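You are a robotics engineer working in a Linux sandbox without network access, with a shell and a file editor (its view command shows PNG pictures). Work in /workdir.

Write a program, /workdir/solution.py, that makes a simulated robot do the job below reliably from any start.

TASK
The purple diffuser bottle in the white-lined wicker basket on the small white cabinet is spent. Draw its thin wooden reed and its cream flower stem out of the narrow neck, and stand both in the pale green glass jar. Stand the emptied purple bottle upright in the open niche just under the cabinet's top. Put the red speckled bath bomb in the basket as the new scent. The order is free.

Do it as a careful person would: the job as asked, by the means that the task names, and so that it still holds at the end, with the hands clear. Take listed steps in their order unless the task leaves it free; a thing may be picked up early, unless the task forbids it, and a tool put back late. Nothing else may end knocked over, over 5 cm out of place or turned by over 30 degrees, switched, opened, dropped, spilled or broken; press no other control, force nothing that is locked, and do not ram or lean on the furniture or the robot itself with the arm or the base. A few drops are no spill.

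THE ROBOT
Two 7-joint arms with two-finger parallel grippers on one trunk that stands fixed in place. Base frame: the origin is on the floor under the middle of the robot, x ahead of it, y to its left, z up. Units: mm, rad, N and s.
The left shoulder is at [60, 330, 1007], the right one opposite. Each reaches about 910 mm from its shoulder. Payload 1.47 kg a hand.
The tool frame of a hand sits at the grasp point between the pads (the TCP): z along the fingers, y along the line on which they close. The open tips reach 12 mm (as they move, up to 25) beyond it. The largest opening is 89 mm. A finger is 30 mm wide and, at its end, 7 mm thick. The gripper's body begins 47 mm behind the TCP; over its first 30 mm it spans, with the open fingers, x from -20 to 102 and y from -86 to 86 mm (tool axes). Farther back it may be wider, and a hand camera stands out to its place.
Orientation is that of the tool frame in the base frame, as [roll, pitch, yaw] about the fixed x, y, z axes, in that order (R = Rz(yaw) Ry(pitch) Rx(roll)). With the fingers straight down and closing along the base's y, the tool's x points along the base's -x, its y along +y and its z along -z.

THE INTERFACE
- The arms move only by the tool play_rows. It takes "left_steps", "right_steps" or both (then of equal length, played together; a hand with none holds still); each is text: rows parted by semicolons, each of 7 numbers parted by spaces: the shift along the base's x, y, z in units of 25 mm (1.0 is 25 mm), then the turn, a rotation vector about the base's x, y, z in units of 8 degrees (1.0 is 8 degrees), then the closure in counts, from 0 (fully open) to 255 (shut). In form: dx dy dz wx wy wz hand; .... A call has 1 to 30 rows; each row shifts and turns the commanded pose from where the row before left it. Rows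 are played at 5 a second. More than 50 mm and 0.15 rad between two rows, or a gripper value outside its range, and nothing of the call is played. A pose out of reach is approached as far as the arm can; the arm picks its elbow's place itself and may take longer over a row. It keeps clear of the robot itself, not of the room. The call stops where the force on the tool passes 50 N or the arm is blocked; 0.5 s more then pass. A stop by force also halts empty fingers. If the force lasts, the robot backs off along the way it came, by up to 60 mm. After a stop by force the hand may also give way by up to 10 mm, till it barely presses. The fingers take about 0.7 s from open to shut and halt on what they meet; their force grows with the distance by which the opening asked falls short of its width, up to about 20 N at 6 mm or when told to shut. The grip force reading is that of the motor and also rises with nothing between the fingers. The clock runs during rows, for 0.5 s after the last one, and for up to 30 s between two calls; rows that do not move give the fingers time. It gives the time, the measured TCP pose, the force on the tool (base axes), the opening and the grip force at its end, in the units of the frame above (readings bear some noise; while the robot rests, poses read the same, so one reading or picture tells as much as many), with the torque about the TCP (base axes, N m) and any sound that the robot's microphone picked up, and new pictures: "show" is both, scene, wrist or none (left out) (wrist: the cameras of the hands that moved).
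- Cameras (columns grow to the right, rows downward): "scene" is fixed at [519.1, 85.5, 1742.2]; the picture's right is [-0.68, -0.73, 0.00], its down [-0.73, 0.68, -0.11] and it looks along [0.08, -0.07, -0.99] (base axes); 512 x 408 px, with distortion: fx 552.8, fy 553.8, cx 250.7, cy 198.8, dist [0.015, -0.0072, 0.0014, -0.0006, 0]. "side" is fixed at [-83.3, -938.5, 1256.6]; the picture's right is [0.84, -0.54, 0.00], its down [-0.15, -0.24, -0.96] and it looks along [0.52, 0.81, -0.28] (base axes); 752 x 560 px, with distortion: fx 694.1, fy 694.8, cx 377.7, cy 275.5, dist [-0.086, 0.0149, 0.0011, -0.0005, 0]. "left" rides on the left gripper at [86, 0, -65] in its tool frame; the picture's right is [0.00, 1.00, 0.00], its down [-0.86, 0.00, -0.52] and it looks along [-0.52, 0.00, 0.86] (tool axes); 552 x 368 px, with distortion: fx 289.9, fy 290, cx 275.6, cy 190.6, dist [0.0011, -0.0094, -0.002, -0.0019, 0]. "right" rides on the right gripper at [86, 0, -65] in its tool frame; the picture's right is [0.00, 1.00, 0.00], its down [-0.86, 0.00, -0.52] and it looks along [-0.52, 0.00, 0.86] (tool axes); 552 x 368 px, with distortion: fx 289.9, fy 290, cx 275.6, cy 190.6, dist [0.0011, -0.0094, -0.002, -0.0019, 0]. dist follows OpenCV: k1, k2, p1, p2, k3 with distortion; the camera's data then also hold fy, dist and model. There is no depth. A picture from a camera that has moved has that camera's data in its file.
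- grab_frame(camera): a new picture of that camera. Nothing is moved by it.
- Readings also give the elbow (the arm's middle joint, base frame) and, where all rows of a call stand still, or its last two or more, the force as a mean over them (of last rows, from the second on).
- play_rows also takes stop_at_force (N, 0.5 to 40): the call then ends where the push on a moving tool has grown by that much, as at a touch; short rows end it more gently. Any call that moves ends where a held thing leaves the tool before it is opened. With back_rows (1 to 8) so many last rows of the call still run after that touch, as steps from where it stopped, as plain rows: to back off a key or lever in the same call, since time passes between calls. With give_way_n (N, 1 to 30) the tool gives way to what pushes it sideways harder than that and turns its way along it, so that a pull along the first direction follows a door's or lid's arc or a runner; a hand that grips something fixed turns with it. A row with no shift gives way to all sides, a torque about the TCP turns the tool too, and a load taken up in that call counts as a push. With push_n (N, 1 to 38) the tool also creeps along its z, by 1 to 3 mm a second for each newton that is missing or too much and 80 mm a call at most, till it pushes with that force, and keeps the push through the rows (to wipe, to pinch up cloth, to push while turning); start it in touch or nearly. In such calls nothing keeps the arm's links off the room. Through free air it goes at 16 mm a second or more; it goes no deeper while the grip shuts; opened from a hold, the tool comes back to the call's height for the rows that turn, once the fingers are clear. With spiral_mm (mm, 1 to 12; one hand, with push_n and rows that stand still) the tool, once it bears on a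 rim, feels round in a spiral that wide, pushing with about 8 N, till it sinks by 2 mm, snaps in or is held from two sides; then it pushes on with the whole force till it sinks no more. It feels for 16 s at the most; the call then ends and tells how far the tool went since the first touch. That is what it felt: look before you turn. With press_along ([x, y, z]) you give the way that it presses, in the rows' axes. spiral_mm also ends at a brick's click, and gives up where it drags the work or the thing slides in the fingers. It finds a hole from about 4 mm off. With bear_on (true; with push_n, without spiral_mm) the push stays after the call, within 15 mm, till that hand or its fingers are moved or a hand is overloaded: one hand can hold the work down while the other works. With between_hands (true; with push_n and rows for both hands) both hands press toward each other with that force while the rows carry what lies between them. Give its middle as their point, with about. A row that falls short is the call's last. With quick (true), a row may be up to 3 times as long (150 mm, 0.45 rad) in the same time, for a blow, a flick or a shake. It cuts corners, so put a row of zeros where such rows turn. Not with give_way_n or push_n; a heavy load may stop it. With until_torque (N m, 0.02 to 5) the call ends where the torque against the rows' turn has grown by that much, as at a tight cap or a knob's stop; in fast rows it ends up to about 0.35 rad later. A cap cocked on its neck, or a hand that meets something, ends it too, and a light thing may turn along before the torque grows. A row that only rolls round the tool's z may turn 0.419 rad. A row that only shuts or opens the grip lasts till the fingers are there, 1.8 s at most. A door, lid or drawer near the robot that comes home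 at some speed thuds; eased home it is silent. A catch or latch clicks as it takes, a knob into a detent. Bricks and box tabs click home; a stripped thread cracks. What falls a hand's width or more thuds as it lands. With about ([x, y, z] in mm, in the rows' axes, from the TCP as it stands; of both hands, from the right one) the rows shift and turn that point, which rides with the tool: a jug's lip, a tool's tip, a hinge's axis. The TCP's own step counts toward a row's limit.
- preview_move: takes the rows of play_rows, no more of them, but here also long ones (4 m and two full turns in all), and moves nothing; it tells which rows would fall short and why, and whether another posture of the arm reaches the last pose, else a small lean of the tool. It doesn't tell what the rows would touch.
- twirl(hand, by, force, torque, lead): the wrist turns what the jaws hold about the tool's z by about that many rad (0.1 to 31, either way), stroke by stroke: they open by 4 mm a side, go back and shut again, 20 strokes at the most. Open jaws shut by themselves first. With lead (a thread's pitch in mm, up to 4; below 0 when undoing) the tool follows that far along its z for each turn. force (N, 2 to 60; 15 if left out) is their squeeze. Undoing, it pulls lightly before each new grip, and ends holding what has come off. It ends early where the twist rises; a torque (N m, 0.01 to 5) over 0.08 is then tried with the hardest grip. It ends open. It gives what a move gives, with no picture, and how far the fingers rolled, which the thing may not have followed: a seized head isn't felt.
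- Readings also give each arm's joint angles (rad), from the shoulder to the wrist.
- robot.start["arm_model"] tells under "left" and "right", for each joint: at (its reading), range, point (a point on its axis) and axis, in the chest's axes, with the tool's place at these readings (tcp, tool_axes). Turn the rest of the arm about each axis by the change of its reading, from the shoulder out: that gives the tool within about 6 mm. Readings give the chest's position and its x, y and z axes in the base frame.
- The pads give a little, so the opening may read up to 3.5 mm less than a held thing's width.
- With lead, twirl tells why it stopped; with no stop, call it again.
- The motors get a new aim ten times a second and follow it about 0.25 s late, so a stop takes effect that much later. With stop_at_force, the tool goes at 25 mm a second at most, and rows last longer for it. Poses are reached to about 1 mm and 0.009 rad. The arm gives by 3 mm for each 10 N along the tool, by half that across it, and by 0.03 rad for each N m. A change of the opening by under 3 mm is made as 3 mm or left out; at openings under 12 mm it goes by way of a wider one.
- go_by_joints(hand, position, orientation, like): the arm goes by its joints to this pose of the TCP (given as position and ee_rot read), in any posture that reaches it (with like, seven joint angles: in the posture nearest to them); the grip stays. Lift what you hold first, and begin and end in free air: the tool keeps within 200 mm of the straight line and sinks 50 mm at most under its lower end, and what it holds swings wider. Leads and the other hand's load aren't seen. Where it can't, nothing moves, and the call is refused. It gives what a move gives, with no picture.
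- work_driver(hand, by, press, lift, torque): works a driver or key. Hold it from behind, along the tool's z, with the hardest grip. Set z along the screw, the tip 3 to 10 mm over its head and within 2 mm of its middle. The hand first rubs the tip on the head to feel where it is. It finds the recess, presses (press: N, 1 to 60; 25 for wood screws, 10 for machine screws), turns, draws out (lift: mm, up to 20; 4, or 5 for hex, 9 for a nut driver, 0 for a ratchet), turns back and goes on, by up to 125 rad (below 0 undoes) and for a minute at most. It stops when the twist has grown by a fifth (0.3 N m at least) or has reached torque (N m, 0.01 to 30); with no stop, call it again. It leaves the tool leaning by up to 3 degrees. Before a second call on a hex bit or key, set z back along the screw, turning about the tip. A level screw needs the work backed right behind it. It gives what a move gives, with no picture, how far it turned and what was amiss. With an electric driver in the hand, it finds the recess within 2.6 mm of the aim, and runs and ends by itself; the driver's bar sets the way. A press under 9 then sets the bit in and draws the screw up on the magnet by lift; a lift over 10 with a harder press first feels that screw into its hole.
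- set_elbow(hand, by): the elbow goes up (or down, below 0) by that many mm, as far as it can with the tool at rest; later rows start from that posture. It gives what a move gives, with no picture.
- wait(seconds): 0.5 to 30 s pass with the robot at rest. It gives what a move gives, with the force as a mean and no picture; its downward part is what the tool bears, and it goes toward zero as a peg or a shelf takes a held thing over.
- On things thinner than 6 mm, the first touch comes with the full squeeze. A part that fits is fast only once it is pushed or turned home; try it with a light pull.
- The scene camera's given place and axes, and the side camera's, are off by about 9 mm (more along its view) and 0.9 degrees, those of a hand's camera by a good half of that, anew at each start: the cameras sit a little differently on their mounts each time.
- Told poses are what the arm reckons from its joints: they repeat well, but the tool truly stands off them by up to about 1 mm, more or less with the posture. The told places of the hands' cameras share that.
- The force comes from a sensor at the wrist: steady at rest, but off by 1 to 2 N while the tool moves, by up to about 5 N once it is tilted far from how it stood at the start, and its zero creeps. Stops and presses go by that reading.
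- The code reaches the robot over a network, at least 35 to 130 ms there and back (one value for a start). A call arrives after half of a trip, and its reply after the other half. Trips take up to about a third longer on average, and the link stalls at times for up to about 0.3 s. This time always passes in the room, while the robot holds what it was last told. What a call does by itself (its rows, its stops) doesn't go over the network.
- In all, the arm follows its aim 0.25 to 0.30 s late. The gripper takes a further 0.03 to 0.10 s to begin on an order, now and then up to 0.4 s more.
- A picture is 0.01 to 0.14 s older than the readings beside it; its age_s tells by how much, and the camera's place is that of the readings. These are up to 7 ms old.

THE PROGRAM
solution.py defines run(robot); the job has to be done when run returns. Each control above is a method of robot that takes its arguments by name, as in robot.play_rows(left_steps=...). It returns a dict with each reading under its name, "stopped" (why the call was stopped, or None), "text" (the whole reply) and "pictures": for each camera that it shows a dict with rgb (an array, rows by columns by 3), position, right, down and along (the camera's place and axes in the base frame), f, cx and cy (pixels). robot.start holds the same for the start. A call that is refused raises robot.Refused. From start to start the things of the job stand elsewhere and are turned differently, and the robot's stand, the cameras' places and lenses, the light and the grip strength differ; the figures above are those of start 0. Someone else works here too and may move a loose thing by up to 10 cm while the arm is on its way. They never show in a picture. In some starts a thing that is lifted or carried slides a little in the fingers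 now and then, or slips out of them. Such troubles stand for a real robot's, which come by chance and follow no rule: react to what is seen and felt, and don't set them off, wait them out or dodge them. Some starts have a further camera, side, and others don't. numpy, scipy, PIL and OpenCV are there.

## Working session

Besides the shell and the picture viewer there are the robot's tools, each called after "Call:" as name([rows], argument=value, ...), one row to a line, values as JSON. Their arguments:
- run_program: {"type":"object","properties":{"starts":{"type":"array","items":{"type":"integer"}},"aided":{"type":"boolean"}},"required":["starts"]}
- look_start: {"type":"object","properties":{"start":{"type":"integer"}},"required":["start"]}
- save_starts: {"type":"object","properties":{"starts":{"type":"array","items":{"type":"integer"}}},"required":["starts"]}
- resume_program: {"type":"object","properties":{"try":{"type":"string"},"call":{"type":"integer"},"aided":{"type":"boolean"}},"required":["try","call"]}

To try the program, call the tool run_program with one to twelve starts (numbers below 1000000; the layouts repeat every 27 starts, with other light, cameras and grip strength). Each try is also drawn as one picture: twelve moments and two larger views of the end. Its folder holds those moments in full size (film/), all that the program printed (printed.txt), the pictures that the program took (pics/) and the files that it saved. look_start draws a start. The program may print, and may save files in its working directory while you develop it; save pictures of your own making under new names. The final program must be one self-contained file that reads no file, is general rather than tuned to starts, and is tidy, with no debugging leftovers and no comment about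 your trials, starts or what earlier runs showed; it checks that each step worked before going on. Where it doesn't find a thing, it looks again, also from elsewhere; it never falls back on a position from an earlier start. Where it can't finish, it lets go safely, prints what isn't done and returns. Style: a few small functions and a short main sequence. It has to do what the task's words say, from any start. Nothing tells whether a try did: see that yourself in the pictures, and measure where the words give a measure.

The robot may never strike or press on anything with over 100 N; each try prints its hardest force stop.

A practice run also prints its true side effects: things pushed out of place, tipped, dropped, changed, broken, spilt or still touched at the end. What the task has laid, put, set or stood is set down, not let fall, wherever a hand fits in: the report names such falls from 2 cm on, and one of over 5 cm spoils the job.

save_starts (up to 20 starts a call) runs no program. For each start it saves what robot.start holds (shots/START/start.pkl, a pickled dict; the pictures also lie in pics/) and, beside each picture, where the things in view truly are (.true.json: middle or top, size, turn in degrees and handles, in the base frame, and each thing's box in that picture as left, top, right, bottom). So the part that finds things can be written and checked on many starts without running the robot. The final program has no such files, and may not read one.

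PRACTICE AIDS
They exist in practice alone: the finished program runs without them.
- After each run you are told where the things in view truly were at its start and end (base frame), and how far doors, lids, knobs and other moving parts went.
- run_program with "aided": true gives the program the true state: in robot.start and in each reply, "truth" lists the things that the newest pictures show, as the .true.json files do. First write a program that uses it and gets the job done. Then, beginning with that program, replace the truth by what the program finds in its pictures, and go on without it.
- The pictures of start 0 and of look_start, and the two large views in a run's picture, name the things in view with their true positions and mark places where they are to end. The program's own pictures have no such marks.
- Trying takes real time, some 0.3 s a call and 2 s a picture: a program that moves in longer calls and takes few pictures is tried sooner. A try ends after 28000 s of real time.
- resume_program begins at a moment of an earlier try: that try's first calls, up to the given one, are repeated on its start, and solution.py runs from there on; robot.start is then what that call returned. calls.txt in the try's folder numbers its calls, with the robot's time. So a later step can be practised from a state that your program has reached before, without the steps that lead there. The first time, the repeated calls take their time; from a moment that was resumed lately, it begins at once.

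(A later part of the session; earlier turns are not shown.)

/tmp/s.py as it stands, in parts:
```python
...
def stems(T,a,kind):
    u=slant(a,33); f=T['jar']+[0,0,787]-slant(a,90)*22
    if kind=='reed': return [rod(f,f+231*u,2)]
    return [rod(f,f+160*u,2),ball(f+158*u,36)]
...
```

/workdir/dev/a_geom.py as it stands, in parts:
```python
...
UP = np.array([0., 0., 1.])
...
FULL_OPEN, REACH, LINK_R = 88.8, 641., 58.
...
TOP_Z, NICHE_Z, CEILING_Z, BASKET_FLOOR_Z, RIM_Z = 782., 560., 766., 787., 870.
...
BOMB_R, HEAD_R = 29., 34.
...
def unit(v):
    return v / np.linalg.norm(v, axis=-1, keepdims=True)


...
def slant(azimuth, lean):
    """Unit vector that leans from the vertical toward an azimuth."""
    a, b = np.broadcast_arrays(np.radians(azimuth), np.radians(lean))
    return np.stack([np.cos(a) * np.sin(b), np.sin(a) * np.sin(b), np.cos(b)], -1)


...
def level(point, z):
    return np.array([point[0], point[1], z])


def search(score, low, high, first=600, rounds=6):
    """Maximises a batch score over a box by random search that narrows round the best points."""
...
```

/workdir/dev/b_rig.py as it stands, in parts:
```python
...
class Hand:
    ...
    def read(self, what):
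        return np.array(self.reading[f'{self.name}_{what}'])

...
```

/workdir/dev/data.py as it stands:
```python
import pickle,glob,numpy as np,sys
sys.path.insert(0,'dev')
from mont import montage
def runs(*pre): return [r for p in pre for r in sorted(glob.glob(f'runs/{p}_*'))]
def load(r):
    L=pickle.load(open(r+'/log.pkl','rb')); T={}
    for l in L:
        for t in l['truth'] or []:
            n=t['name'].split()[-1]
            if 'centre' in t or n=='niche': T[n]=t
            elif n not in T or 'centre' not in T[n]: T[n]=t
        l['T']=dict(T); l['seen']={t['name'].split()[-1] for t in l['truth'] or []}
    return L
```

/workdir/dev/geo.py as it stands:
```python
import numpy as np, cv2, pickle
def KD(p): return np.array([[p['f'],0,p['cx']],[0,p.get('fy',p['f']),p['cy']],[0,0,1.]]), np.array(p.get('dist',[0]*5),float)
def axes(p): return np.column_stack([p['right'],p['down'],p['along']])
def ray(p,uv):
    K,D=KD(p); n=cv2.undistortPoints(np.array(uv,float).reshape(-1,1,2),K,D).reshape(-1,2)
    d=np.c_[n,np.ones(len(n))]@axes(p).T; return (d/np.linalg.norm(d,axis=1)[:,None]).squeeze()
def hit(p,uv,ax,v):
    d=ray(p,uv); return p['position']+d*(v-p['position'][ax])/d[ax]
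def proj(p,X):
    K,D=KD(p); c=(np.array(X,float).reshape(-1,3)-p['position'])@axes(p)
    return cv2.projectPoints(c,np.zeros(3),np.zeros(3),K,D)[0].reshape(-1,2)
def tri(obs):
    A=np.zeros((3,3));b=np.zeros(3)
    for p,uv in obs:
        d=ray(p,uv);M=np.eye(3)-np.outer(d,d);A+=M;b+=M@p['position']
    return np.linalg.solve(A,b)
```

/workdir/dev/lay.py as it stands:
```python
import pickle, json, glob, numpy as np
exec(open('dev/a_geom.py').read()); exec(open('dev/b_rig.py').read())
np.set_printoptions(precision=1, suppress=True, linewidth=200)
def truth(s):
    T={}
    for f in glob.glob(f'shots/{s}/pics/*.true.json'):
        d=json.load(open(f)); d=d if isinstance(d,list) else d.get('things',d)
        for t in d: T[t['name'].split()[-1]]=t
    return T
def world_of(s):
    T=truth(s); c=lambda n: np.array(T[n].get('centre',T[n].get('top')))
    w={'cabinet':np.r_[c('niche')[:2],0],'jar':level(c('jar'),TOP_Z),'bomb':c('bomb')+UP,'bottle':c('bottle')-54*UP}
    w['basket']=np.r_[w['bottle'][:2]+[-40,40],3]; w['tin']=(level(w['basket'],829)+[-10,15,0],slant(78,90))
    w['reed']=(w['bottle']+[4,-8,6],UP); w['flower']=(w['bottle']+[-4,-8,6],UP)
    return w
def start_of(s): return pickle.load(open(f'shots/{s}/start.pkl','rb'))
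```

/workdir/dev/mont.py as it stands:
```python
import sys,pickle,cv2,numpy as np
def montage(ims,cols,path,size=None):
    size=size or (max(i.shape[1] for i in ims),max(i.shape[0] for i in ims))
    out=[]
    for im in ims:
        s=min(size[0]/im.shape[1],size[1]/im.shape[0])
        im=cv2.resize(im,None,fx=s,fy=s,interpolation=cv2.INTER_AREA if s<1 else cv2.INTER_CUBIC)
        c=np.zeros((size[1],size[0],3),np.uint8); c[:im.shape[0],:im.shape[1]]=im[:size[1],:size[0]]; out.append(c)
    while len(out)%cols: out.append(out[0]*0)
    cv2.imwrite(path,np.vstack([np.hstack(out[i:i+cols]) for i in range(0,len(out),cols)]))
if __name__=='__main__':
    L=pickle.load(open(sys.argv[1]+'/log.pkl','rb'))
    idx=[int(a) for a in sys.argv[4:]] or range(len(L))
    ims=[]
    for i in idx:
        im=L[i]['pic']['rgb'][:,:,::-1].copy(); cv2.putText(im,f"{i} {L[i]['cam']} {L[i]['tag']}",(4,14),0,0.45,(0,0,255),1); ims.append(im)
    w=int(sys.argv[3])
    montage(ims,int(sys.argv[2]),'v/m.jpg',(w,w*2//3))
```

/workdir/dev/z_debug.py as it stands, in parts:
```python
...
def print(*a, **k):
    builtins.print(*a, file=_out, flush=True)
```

View /workdir/v/m.jpg

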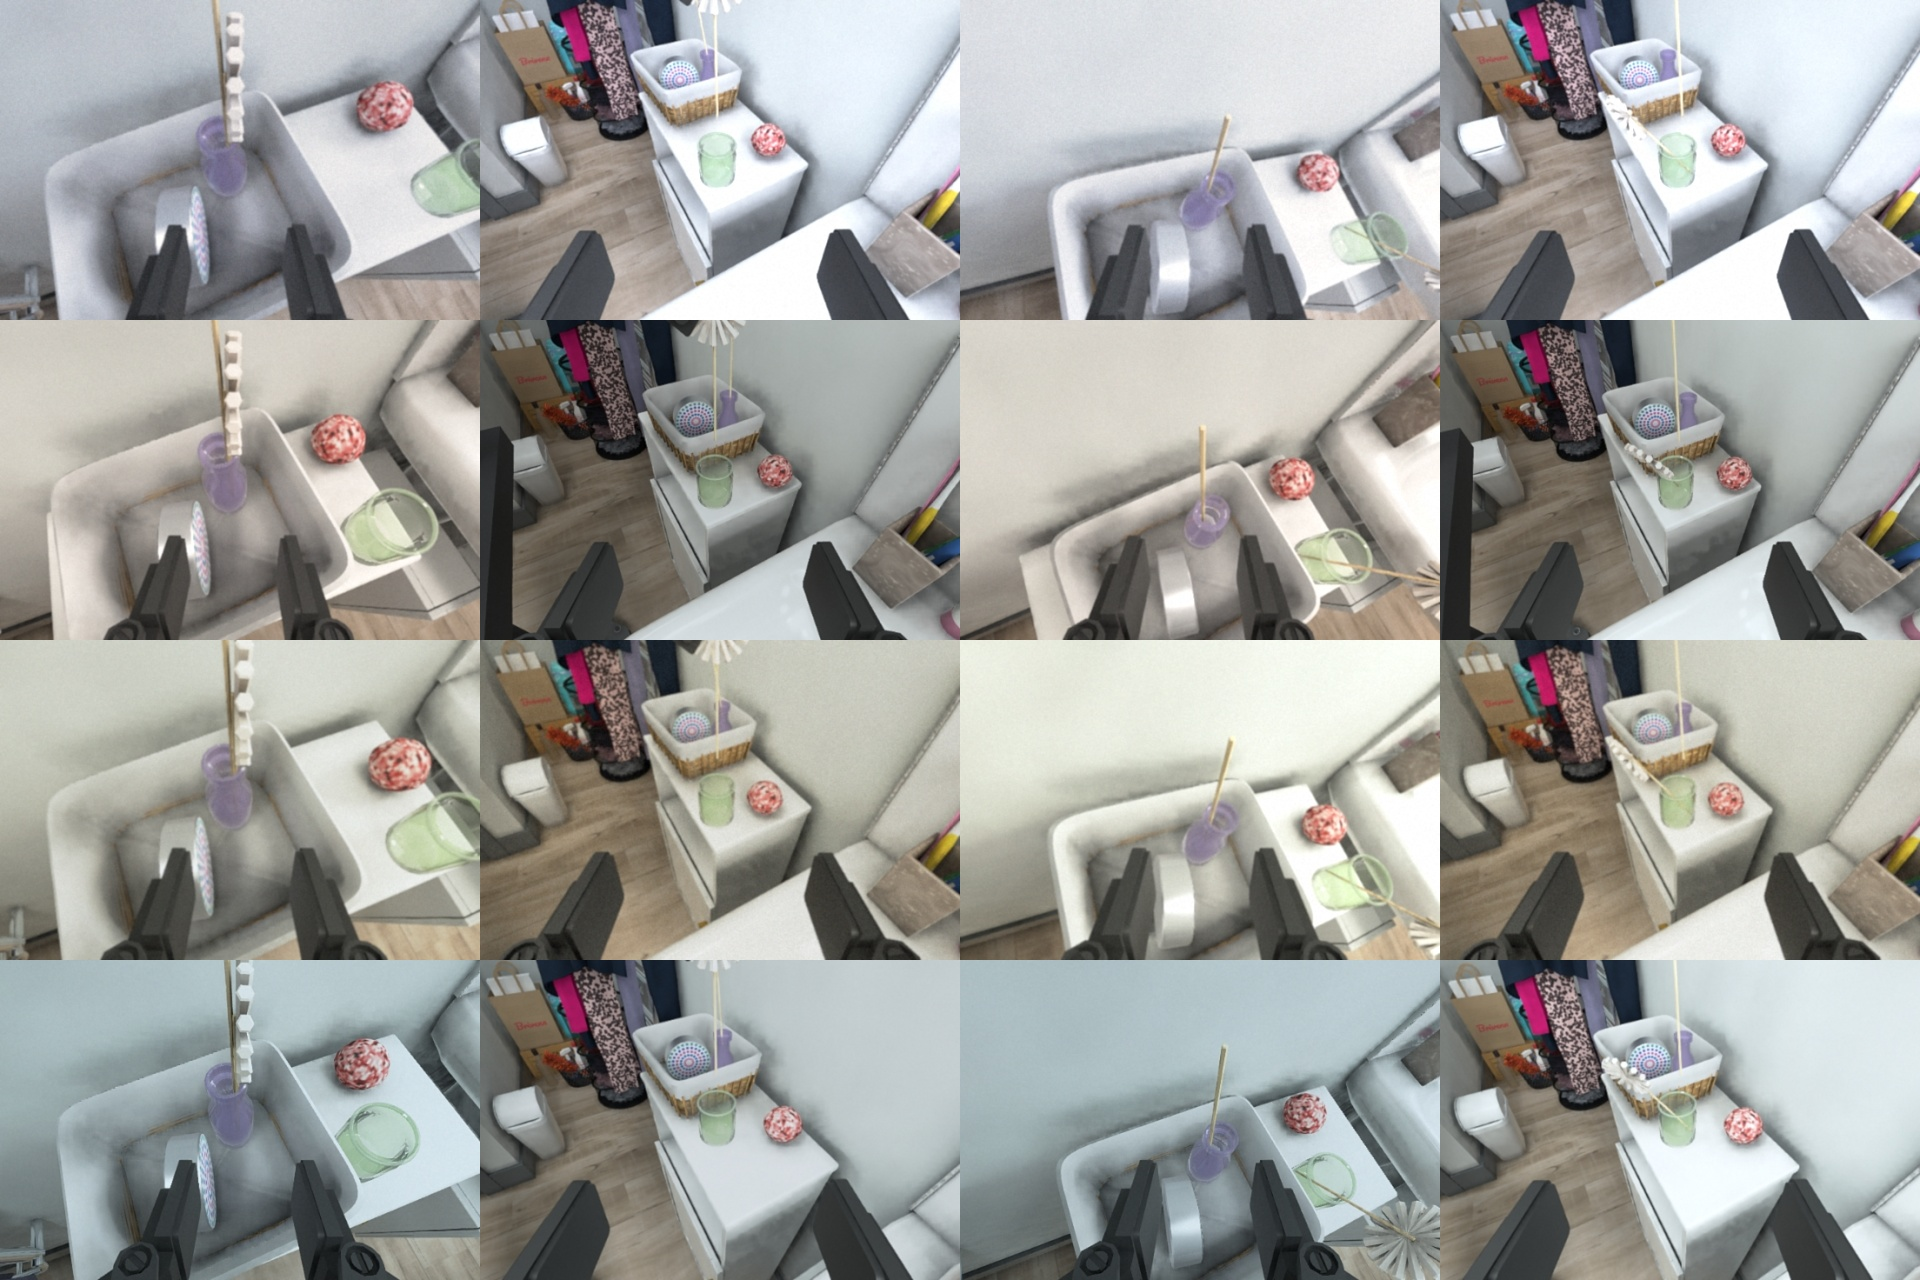

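```bash
cd /workdir; python3 - <<'E'
exec(open('dev/data.py').read())
from geo import *
L=load('runs/007_start23')
ims=[]
for tag in ('flower survey','reed survey','reed pre'):
    l=[l for l in L if l['tag']==tag and l['cam']=='right'][0]; p=l['pic']
    c=np.array(l['T']['reed']['centre']); u,v=proj(p,c+[0,0,60])[0].round().astype(int)
    print(tag,u,v); 
    if tag!='flower survey':
      for ch in range(3): print(p['rgb'][v,u-12:u+12,ch].tolist())
    crop=p['rgb'][max(v-80,0):v+80,u-80:u+80]
    ims.append(crop[:,:,::-1])
montage(ims,3,'v/m.jpg',(480,480))
print({k:v for k,v in p.items() if k!='rgb'})
E
```

```text
flower survey 255 84
reed survey 242 80
[255, 253, 253, 253, 250, 249, 252, 251, 246, 248, 249, 251, 254, 254, 254, 254, 255, 252, 253, 253, 255, 255, 255, 255]
[255, 255, 255, 255, 255, 254, 255, 255, 252, 253, 255, 253, 255, 255, 255, 254, 253, 253, 253, 253, 254, 255, 255, 255]
[255, 255, 254, 255, 255, 255, 255, 255, 252, 253, 254, 254, 255, 255, 255, 255, 255, 253, 253, 253, 255, 255, 255, 255]
reed pre 242 80
[252, 255, 243, 226, 221, 217, 218, 221, 223, 223, 224, 228, 230, 228, 228, 228, 228, 228, 230, 231, 230, 232, 231, 232]
[255, 255, 248, 234, 231, 227, 228, 230, 234, 234, 235, 239, 240, 238, 238, 238, 238, 237, 240, 240, 239, 241, 242, 241]
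[251, 255, 247, 239, 240, 236, 236, 240, 243, 243, 244, 247, 249, 247, 247, 247, 248, 248, 250, 248, 246, 249, 249, 251]
{'position': array([ 607.4, -150.5, 1190.7]), 'right': array([ 0.7086, -0.7056, -0.0025]), 'down': array([-0.5657, -0.566 , -0.5997]), 'along': array([ 0.4218,  0.4264, -0.8003]), 'f': 289.9, 'cx': 275.6, 'cy': 190.6, 'fy': 290.0, 'dist': array([ 0.0011, -0.0094, -0.002 , -0.0019,  0.    ]), 'model': 'radial', 'age_s': 0.021}
```

View /workdir/v/m.jpg

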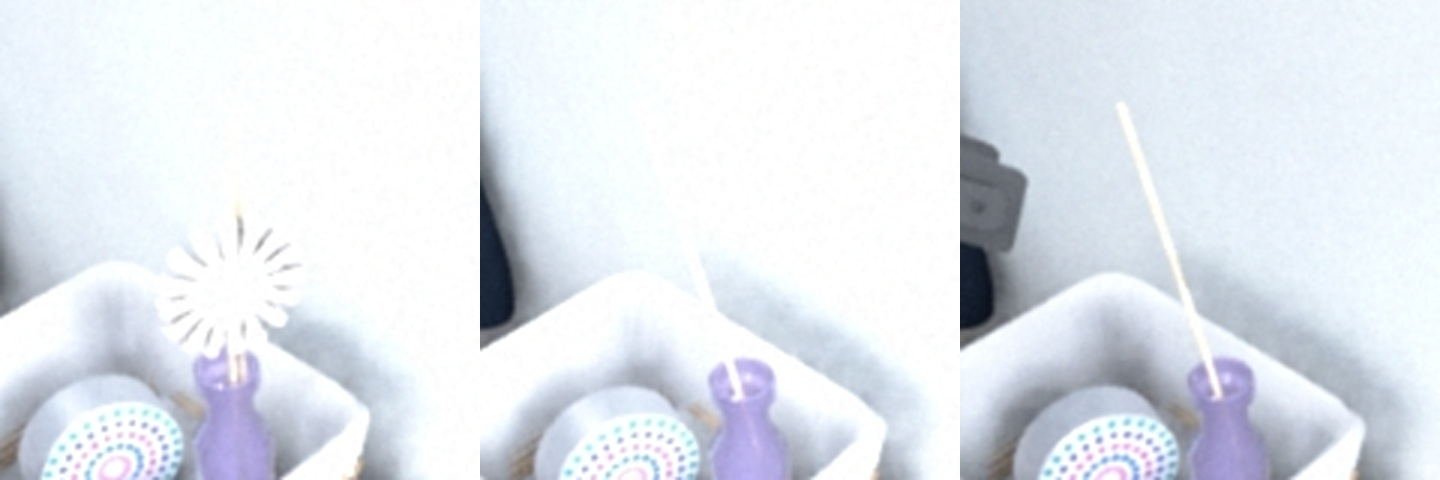

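```bash
cd /workdir
cat > dev/s7.py <<'E'
exec(open('dev/data.py').read())
import cv2
def maps(rgb):
    im=cv2.GaussianBlur(rgb.astype(np.float32),(0,0),.8)
    px=im[::4,::4].reshape(-1,3); px=px[px.max(1)<245]; px=px[px.mean(1)>np.percentile(px.mean(1),50)]
    ratio=px/px.mean(1,keepdims=True); cast=np.median(ratio,0)
    for _ in range(3): cast=np.median(ratio[np.linalg.norm(ratio-cast,axis=1)<.05],0)
    bal=np.minimum(im/cast,255/cast.max())
    r,g,b=np.moveaxis(bal/(bal.mean(2,keepdims=True)+25),2,0)
    return cast,r,g,b
ims=[]
for r_,cam,tag in (('runs/007_start23','right','flower survey'),('runs/007_start15','right','flower survey'),('runs/008_start1','right','flower survey'),('runs/008_start2','left','flower survey')):
    l=[l for l in load(r_) if l['tag']==tag and l['cam']==cam][0]; cast,r,g,b=maps(l['pic']['rgb']); print(cast)
    sl=np.s_[10:330,120:440]
    ims.append(l['pic']['rgb'][sl][:,:,::-1])
    for m,sc in ((r-np.maximum(g,b*.9),.3),(np.minimum(b-g,3*(r-g)+.05),.25),(np.minimum(g-r+.02,g-b),.1),((g+b)/2-r,.15),(np.minimum(r,g)-b,.15)):
        ims.append(cv2.cvtColor(np.clip(m[sl]/sc*255,0,255).astype(np.uint8),cv2.COLOR_GRAY2BGR))
montage(ims,6,'v/m.jpg',(320,320))
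E
python3 dev/s7.py
```

```text
[0.9952711 0.9945203 1.0097841]
[0.9778896 1.0144546 1.0079565]
[1.0262606 1.0099877 0.9641144]
[1.01033  1.022653 0.966779]
```

View /workdir/v/m.jpg

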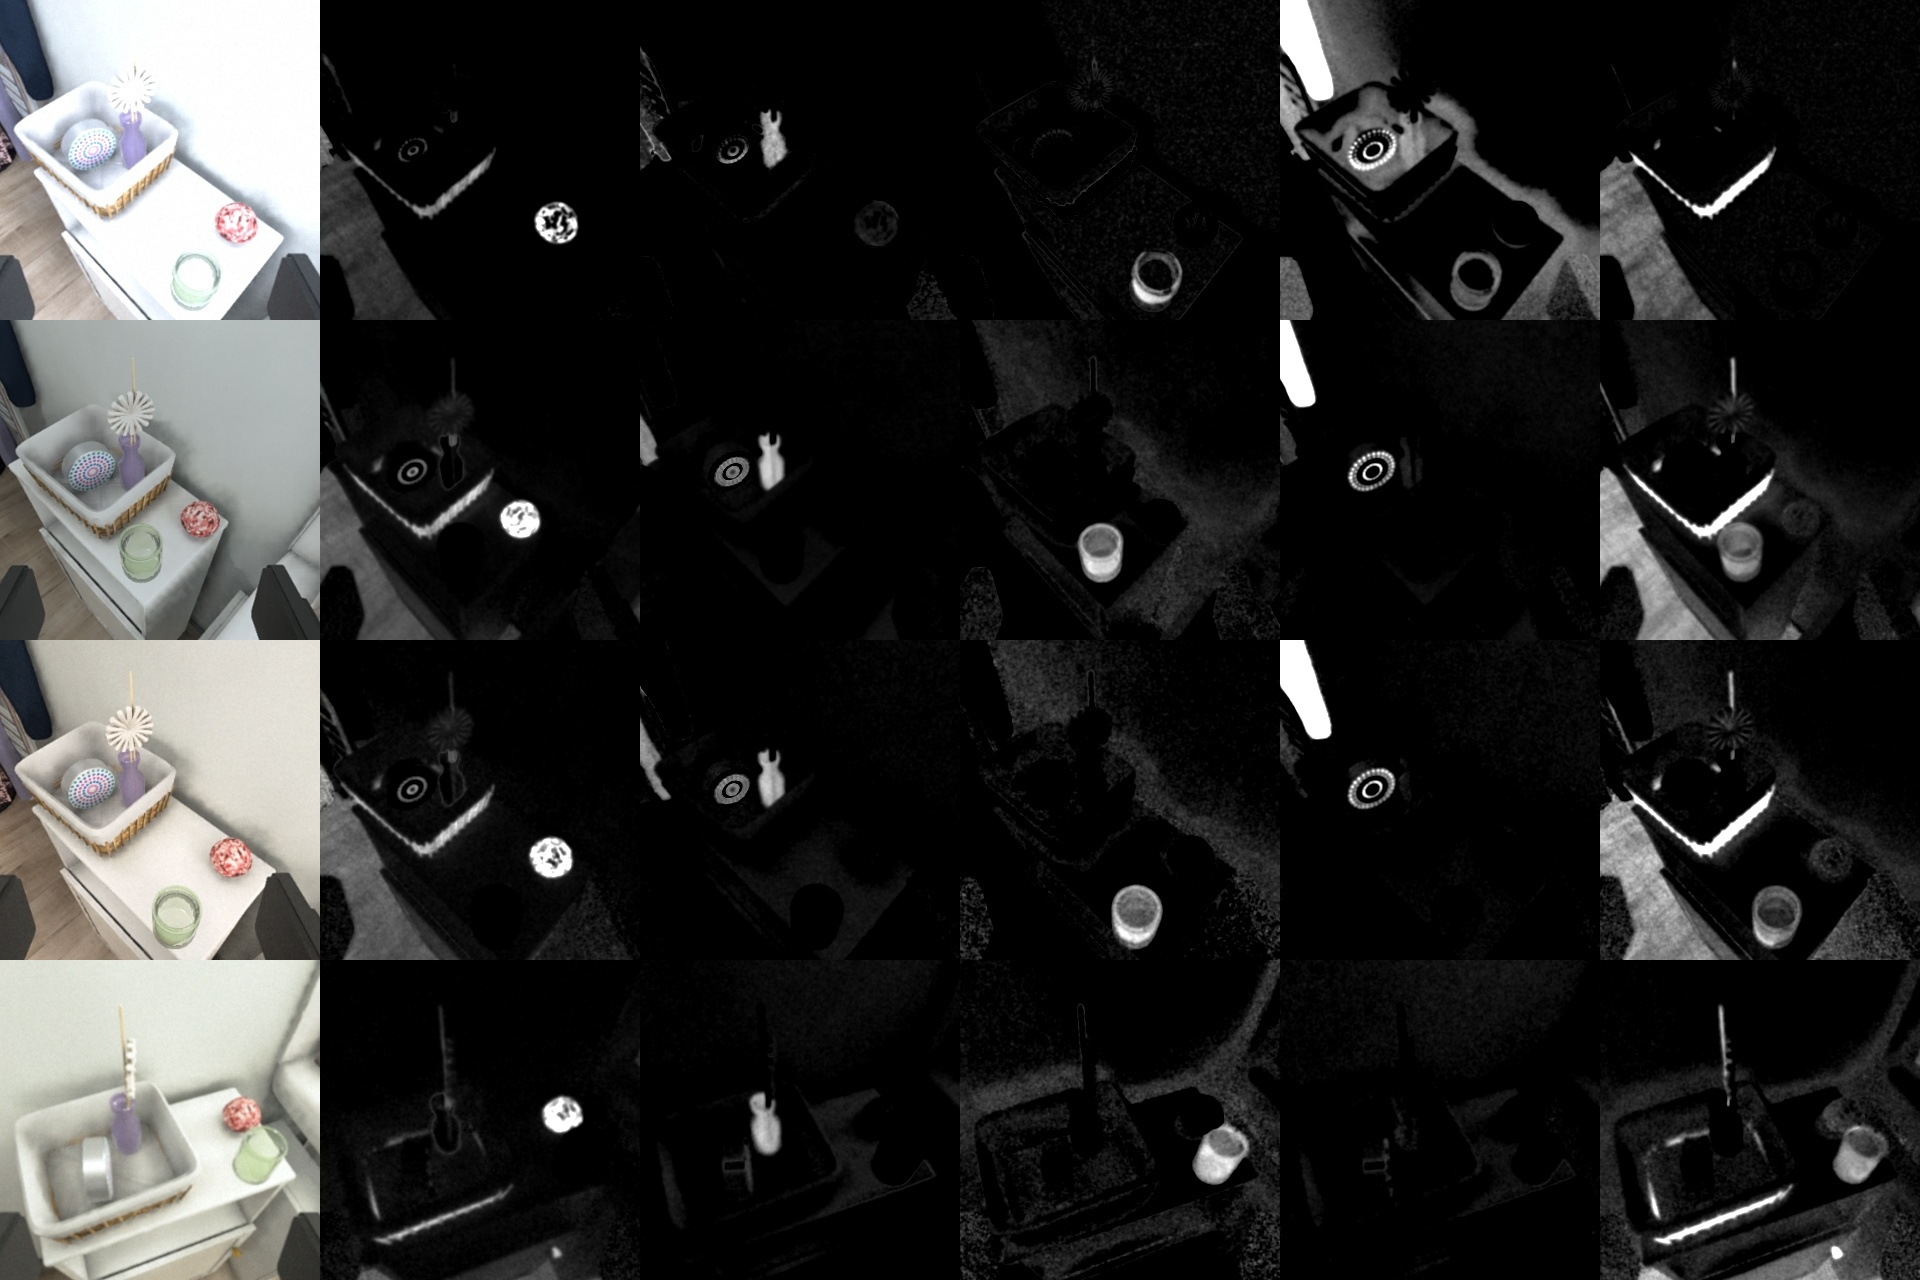

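```bash
cd /workdir; cat > dev/c_see.py <<'E'


# ---------------------------------------------------------------- pictures

def blur(image, sigma):
    return cv2.GaussianBlur(image, (0, 0), sigma)


def ramp(values, low, high):
    return np.clip((values - low) / (high - low), 0, 1)


def colour_cast(rgb):
    """The tint of the picture's white and grey parts."""
    pixels = rgb[::3, ::3].reshape(-1, 3)
    pixels = pixels[(pixels.min(1) > 80) & (pixels.max(1) < 235)]
    tints, cast = pixels / pixels.mean(1, keepdims=True), np.array([.98, 1, 1.02])
    for radius in (.12, .07, .05):
        near = np.linalg.norm(tints - cast, axis=1) < radius
        cast = np.median(tints[near], 0) if near.any() else cast
    return cast.astype(np.float32)


class View:
    """A picture of a hand's camera, as maps of the colours sought."""

    def __init__(self, picture, correction):
        self.axes = np.column_stack([picture['right'], picture['down'], picture['along']])
        self.place = picture['position'] + self.axes @ correction
        self.lens = np.array([[picture['f'], 0, picture['cx']], [0, picture.get('fy', picture['f']), picture['cy']], [0, 0, 1]])
        grid = cv2.initUndistortRectifyMap(self.lens, np.array(picture.get('dist', np.zeros(5))), None, self.lens,
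                                           picture['rgb'].shape[1::-1], cv2.CV_32FC1)
        rgb = blur(cv2.remap(picture['rgb'].astype(np.float32), *grid, cv2.INTER_LINEAR, borderMode=cv2.BORDER_REPLICATE), .6)
        cast = colour_cast(rgb)
        self.rgb = np.minimum(rgb / cast, 255 / cast.max())
        grey = self.rgb.mean(2)
        r, g, b = np.moveaxis(self.rgb / (grey[..., None] + 25), 2, 0)
        self.light = np.log(grey + 25)
        self.lit = ramp(grey / np.percentile(grey, 80), .3, .42)
        self.red = blur(ramp(r - g - abs(g - b), .03, .12), 1)
        self.purple = ramp(np.minimum(b - g, 3 * (r - g) + .05), .06, .16)
        self.green = ramp(blur(np.minimum(g - r + .015, g - b), 1), .02, .05) * self.lit
        self.cyan, self.yellow = (g + b) / 2 - r, np.minimum(r, g + .05) - b

    def project(self, points):
        q = (points - self.place) @ self.axes @ self.lens.T
        return q[..., :2] / np.maximum(q[..., 2:], 1)

    def sample(self, image, pixels):
        flat = pixels.reshape(-1, pixels.shape[-2], 2).astype(np.float32)
        return cv2.remap(image, flat, None, cv2.INTER_LINEAR, borderMode=cv2.BORDER_REPLICATE).reshape(pixels.shape[:-1])

    def inside(self, pixels):
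        return ((pixels > 2) & (pixels < np.array(self.light.shape[::-1]) - 3)).all(-1)

    def outline(self, image, corners):
        """How well convex bodies, given by their corners, fit a colour: 1 when it fills them and ends at their edge."""
        pixels, ways = self.project(corners), slant(np.arange(0, 360, 10), 90)[:, :2]
        edge = np.take_along_axis(pixels, (pixels @ ways.T).argmax(1)[..., None], 1)
        middle = edge.mean(1, keepdims=True)
        step = sum(self.sample(image, edge - d * ways) - self.sample(image, edge + d * ways) for d in (1, 2.5, 4)) / 3
        filling = sum(self.sample(image, middle + t * (edge - middle)) for t in (.4, .75)) / 2
        return ((.6 * step + .4 * filling) * self.inside(edge)).mean(1)

    def across(self, image, starts, ends, side, count=12):
        """An image's values left of, on and right of lines, and whether those lie in the picture. The side is in pixels."""
        a, b = self.project(starts), self.project(ends)
        normal = unit(b - a + 1e-6)[..., None, ::-1] * [side, -side]
        pixels = np.linspace(a, b, 2 * count + 1, axis=-2)[..., 1::2, :]
        values = [self.sample(image, (pixels + k * normal).reshape(len(a), -1, 2)) for k in (1, 0, -1)]
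        return (*values, self.inside(pixels).reshape(len(a), -1))


def rings(*profile):
    """Corners of a turned body from pairs of radius and height."""
    return np.vstack([radius * slant(np.arange(0, 360, 12), 90) + height * UP for radius, height in profile])


BODY = {'jar': rings((29, 1), (30, 74)), 'bottle': rings((21, 1), (22, 56), (16.5, 99), (16, 108)),
        'bomb': rings(*[(BOMB_R * np.cos(a), BOMB_R * np.sin(a)) for a in np.radians(np.arange(-77, 78, 22))])}
COLOUR = {'jar': 'green', 'bottle': 'purple', 'bomb': 'red'}


def camera_correction(hand, pictures):
    """How far a hand's camera truly sits from its told place, in its own axes, from the edges of the open fingers."""
    views = [(View(picture, np.zeros(3)), pose) for picture, pose in pictures]
    y = FULL_OPEN / 2
    edges = np.array([[[15, y + 7, 1], [15, y + 7, 9]], [[15, y + 6, 12], [15, y + 1, 12]],
                      [[11, y, 12], [-11, y, 12]], [[-15, y, 8], [-15, y, -16]]])
    edges = np.vstack([edges, edges[:, ::-1] * [1, -1, 1]])

    def score(x):
        total = 0
        for view, (p, axes) in views:
            seen = p + edges @ axes.T - (x @ view.axes.T)[:, None, None]
            for side in (1, 2, 4):
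                beside, _, finger, _ = view.across(view.light, seen[:, :, 0], seen[:, :, 1], side, 6)
                total = total + np.tanh((beside - finger) / .8).mean(1)
        return total / 3 / len(views)
    return search(score, [-12] * 3, [12] * 3, 3000)
E
cat > dev/pe.py <<'E'
exec(open('dev/lay.py').read()); exec(open('dev/c_see.py').read()); exec(open('dev/data.py').read())
def pose_of(l): 
    r=l['read']; return np.array(r[l['cam']+'_position']),Rot.from_euler('xyz',r[l['cam']+'_ee_rot']).as_matrix()
def tpos(l,n):
    t=l['T'][n]; c=np.array(t.get('centre',t.get('top')))
    return {'jar':level(c,TOP_Z),'bottle':c-54*UP}.get(n,c)
def draw(im,view,pts,col=(0,0,255),k=1):
    for u,v in view.project(np.reshape(pts,(-1,3))): cv2.circle(im,(int((u+.5)*k*16-8),int((v+.5)*k*16-8)),12,col,-1,cv2.LINE_AA,4)
def img(view,k=1): return cv2.resize(np.clip(view.rgb,0,255).astype(np.uint8)[:,:,::-1],None,fx=k,fy=k,interpolation=cv2.INTER_CUBIC)
E
cat > dev/s8.py <<'E'
exec(open('dev/pe.py').read())
R=[]
for s in range(27):
    st=start_of(s); row=[]
    for h in ('left','right'):
        pose=(np.array(st[h+'_position']),Rot.from_euler('xyz',st[h+'_ee_rot']).as_matrix())
        x,sc=camera_correction(h,[(st['pictures'][h],pose)]); row+=[*x,sc*10]
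    R.append(row)
R=np.array(R); print(R[[0,1,2,4,5,15,23]]); print('mean',R.mean(0),'sd',R.std(0),'min',R.min(0),'max',R.max(0))
ims=[]
for r in runs('008'):
    L=load(r)
    for h in ('left','right'):
        ls=[l for l in L if l['cam']==h and l['read'][h+'_grip_width']>88.5]
        print(r,h,[np.r_[camera_correction(h,[(l['pic'],pose_of(l))])] for l in ls[:1]+ls[4:5]],[colour_cast(l['pic']['rgb'].astype(np.float32)).round(2).tolist() for l in L if l['cam']==h][::6])
        if len(ims)<2:
            l=ls[0]; x,_=camera_correction(h,[(l['pic'],pose_of(l))]); v=View(l['pic'],x); im=img(v,3); p,ax=pose_of(l); y=44.4
            E=np.array([[[15, y + 7, -1], [15, y + 7, 12]], [[15, y + 7, 12], [15, y , 12]],[[15, y, 12], [-15, y, 12]], [[-15, y, 12], [-15, y, -16]]]); E=np.vstack([E,E*[1,-1,1]])
            draw(im,v,p+np.linspace(E[:,0],E[:,1],7)@ax.T,k=3); ims.append(im[680:1104])
cv2.imwrite('v/m.jpg',np.vstack(ims))
E
time python3 dev/s8.py
```

```text
[[-12.   12.    4.7   1.4  10.6   5.6   8.7   1.4]
 [ -6.6   6.2 -10.9   1.3  -6.6   2.6   9.2   1.2]
 [ -4.   -5.6 -12.    1.2 -11.7  -5.7  -6.5   1.2]
 [ -9.8  12.    7.6   1.5   4.4  -1.7  -9.7   1.7]
 [-12.    2.1 -10.8   1.3   2.1 -10.1  -9.    1.3]
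 [-11.7   9.5   9.2   1.4 -10.3  12.   11.7   1.2]
 [-11.8   0.1  -4.1   1.1   4.7  -9.  -12.    1.7]]
mean [-8.   4.3 -0.9  1.3  4.2 -1.1 -2.7  1.4] sd [5.5 6.4 7.9 0.2 7.5 5.7 8.3 0.2] min [-12.  -12.  -12.    1.  -12.  -10.1 -12.    1. ] max [12.  12.  11.6  1.6 12.  12.  11.9  1.8]Traceback (most recent call last):
  File "/workdir/dev/s8.py", line 14, in <module>
    ls=[l for l in L if l['cam']==h and l['read'][h+'_grip_width']>88.5]
                                        ~~~~~~~~~^^^^^^^^^^^^^^^^^
KeyError: 'left_grip_width'

real	0m4.857s
user	0m4.457s
sys	0m0.723s
```

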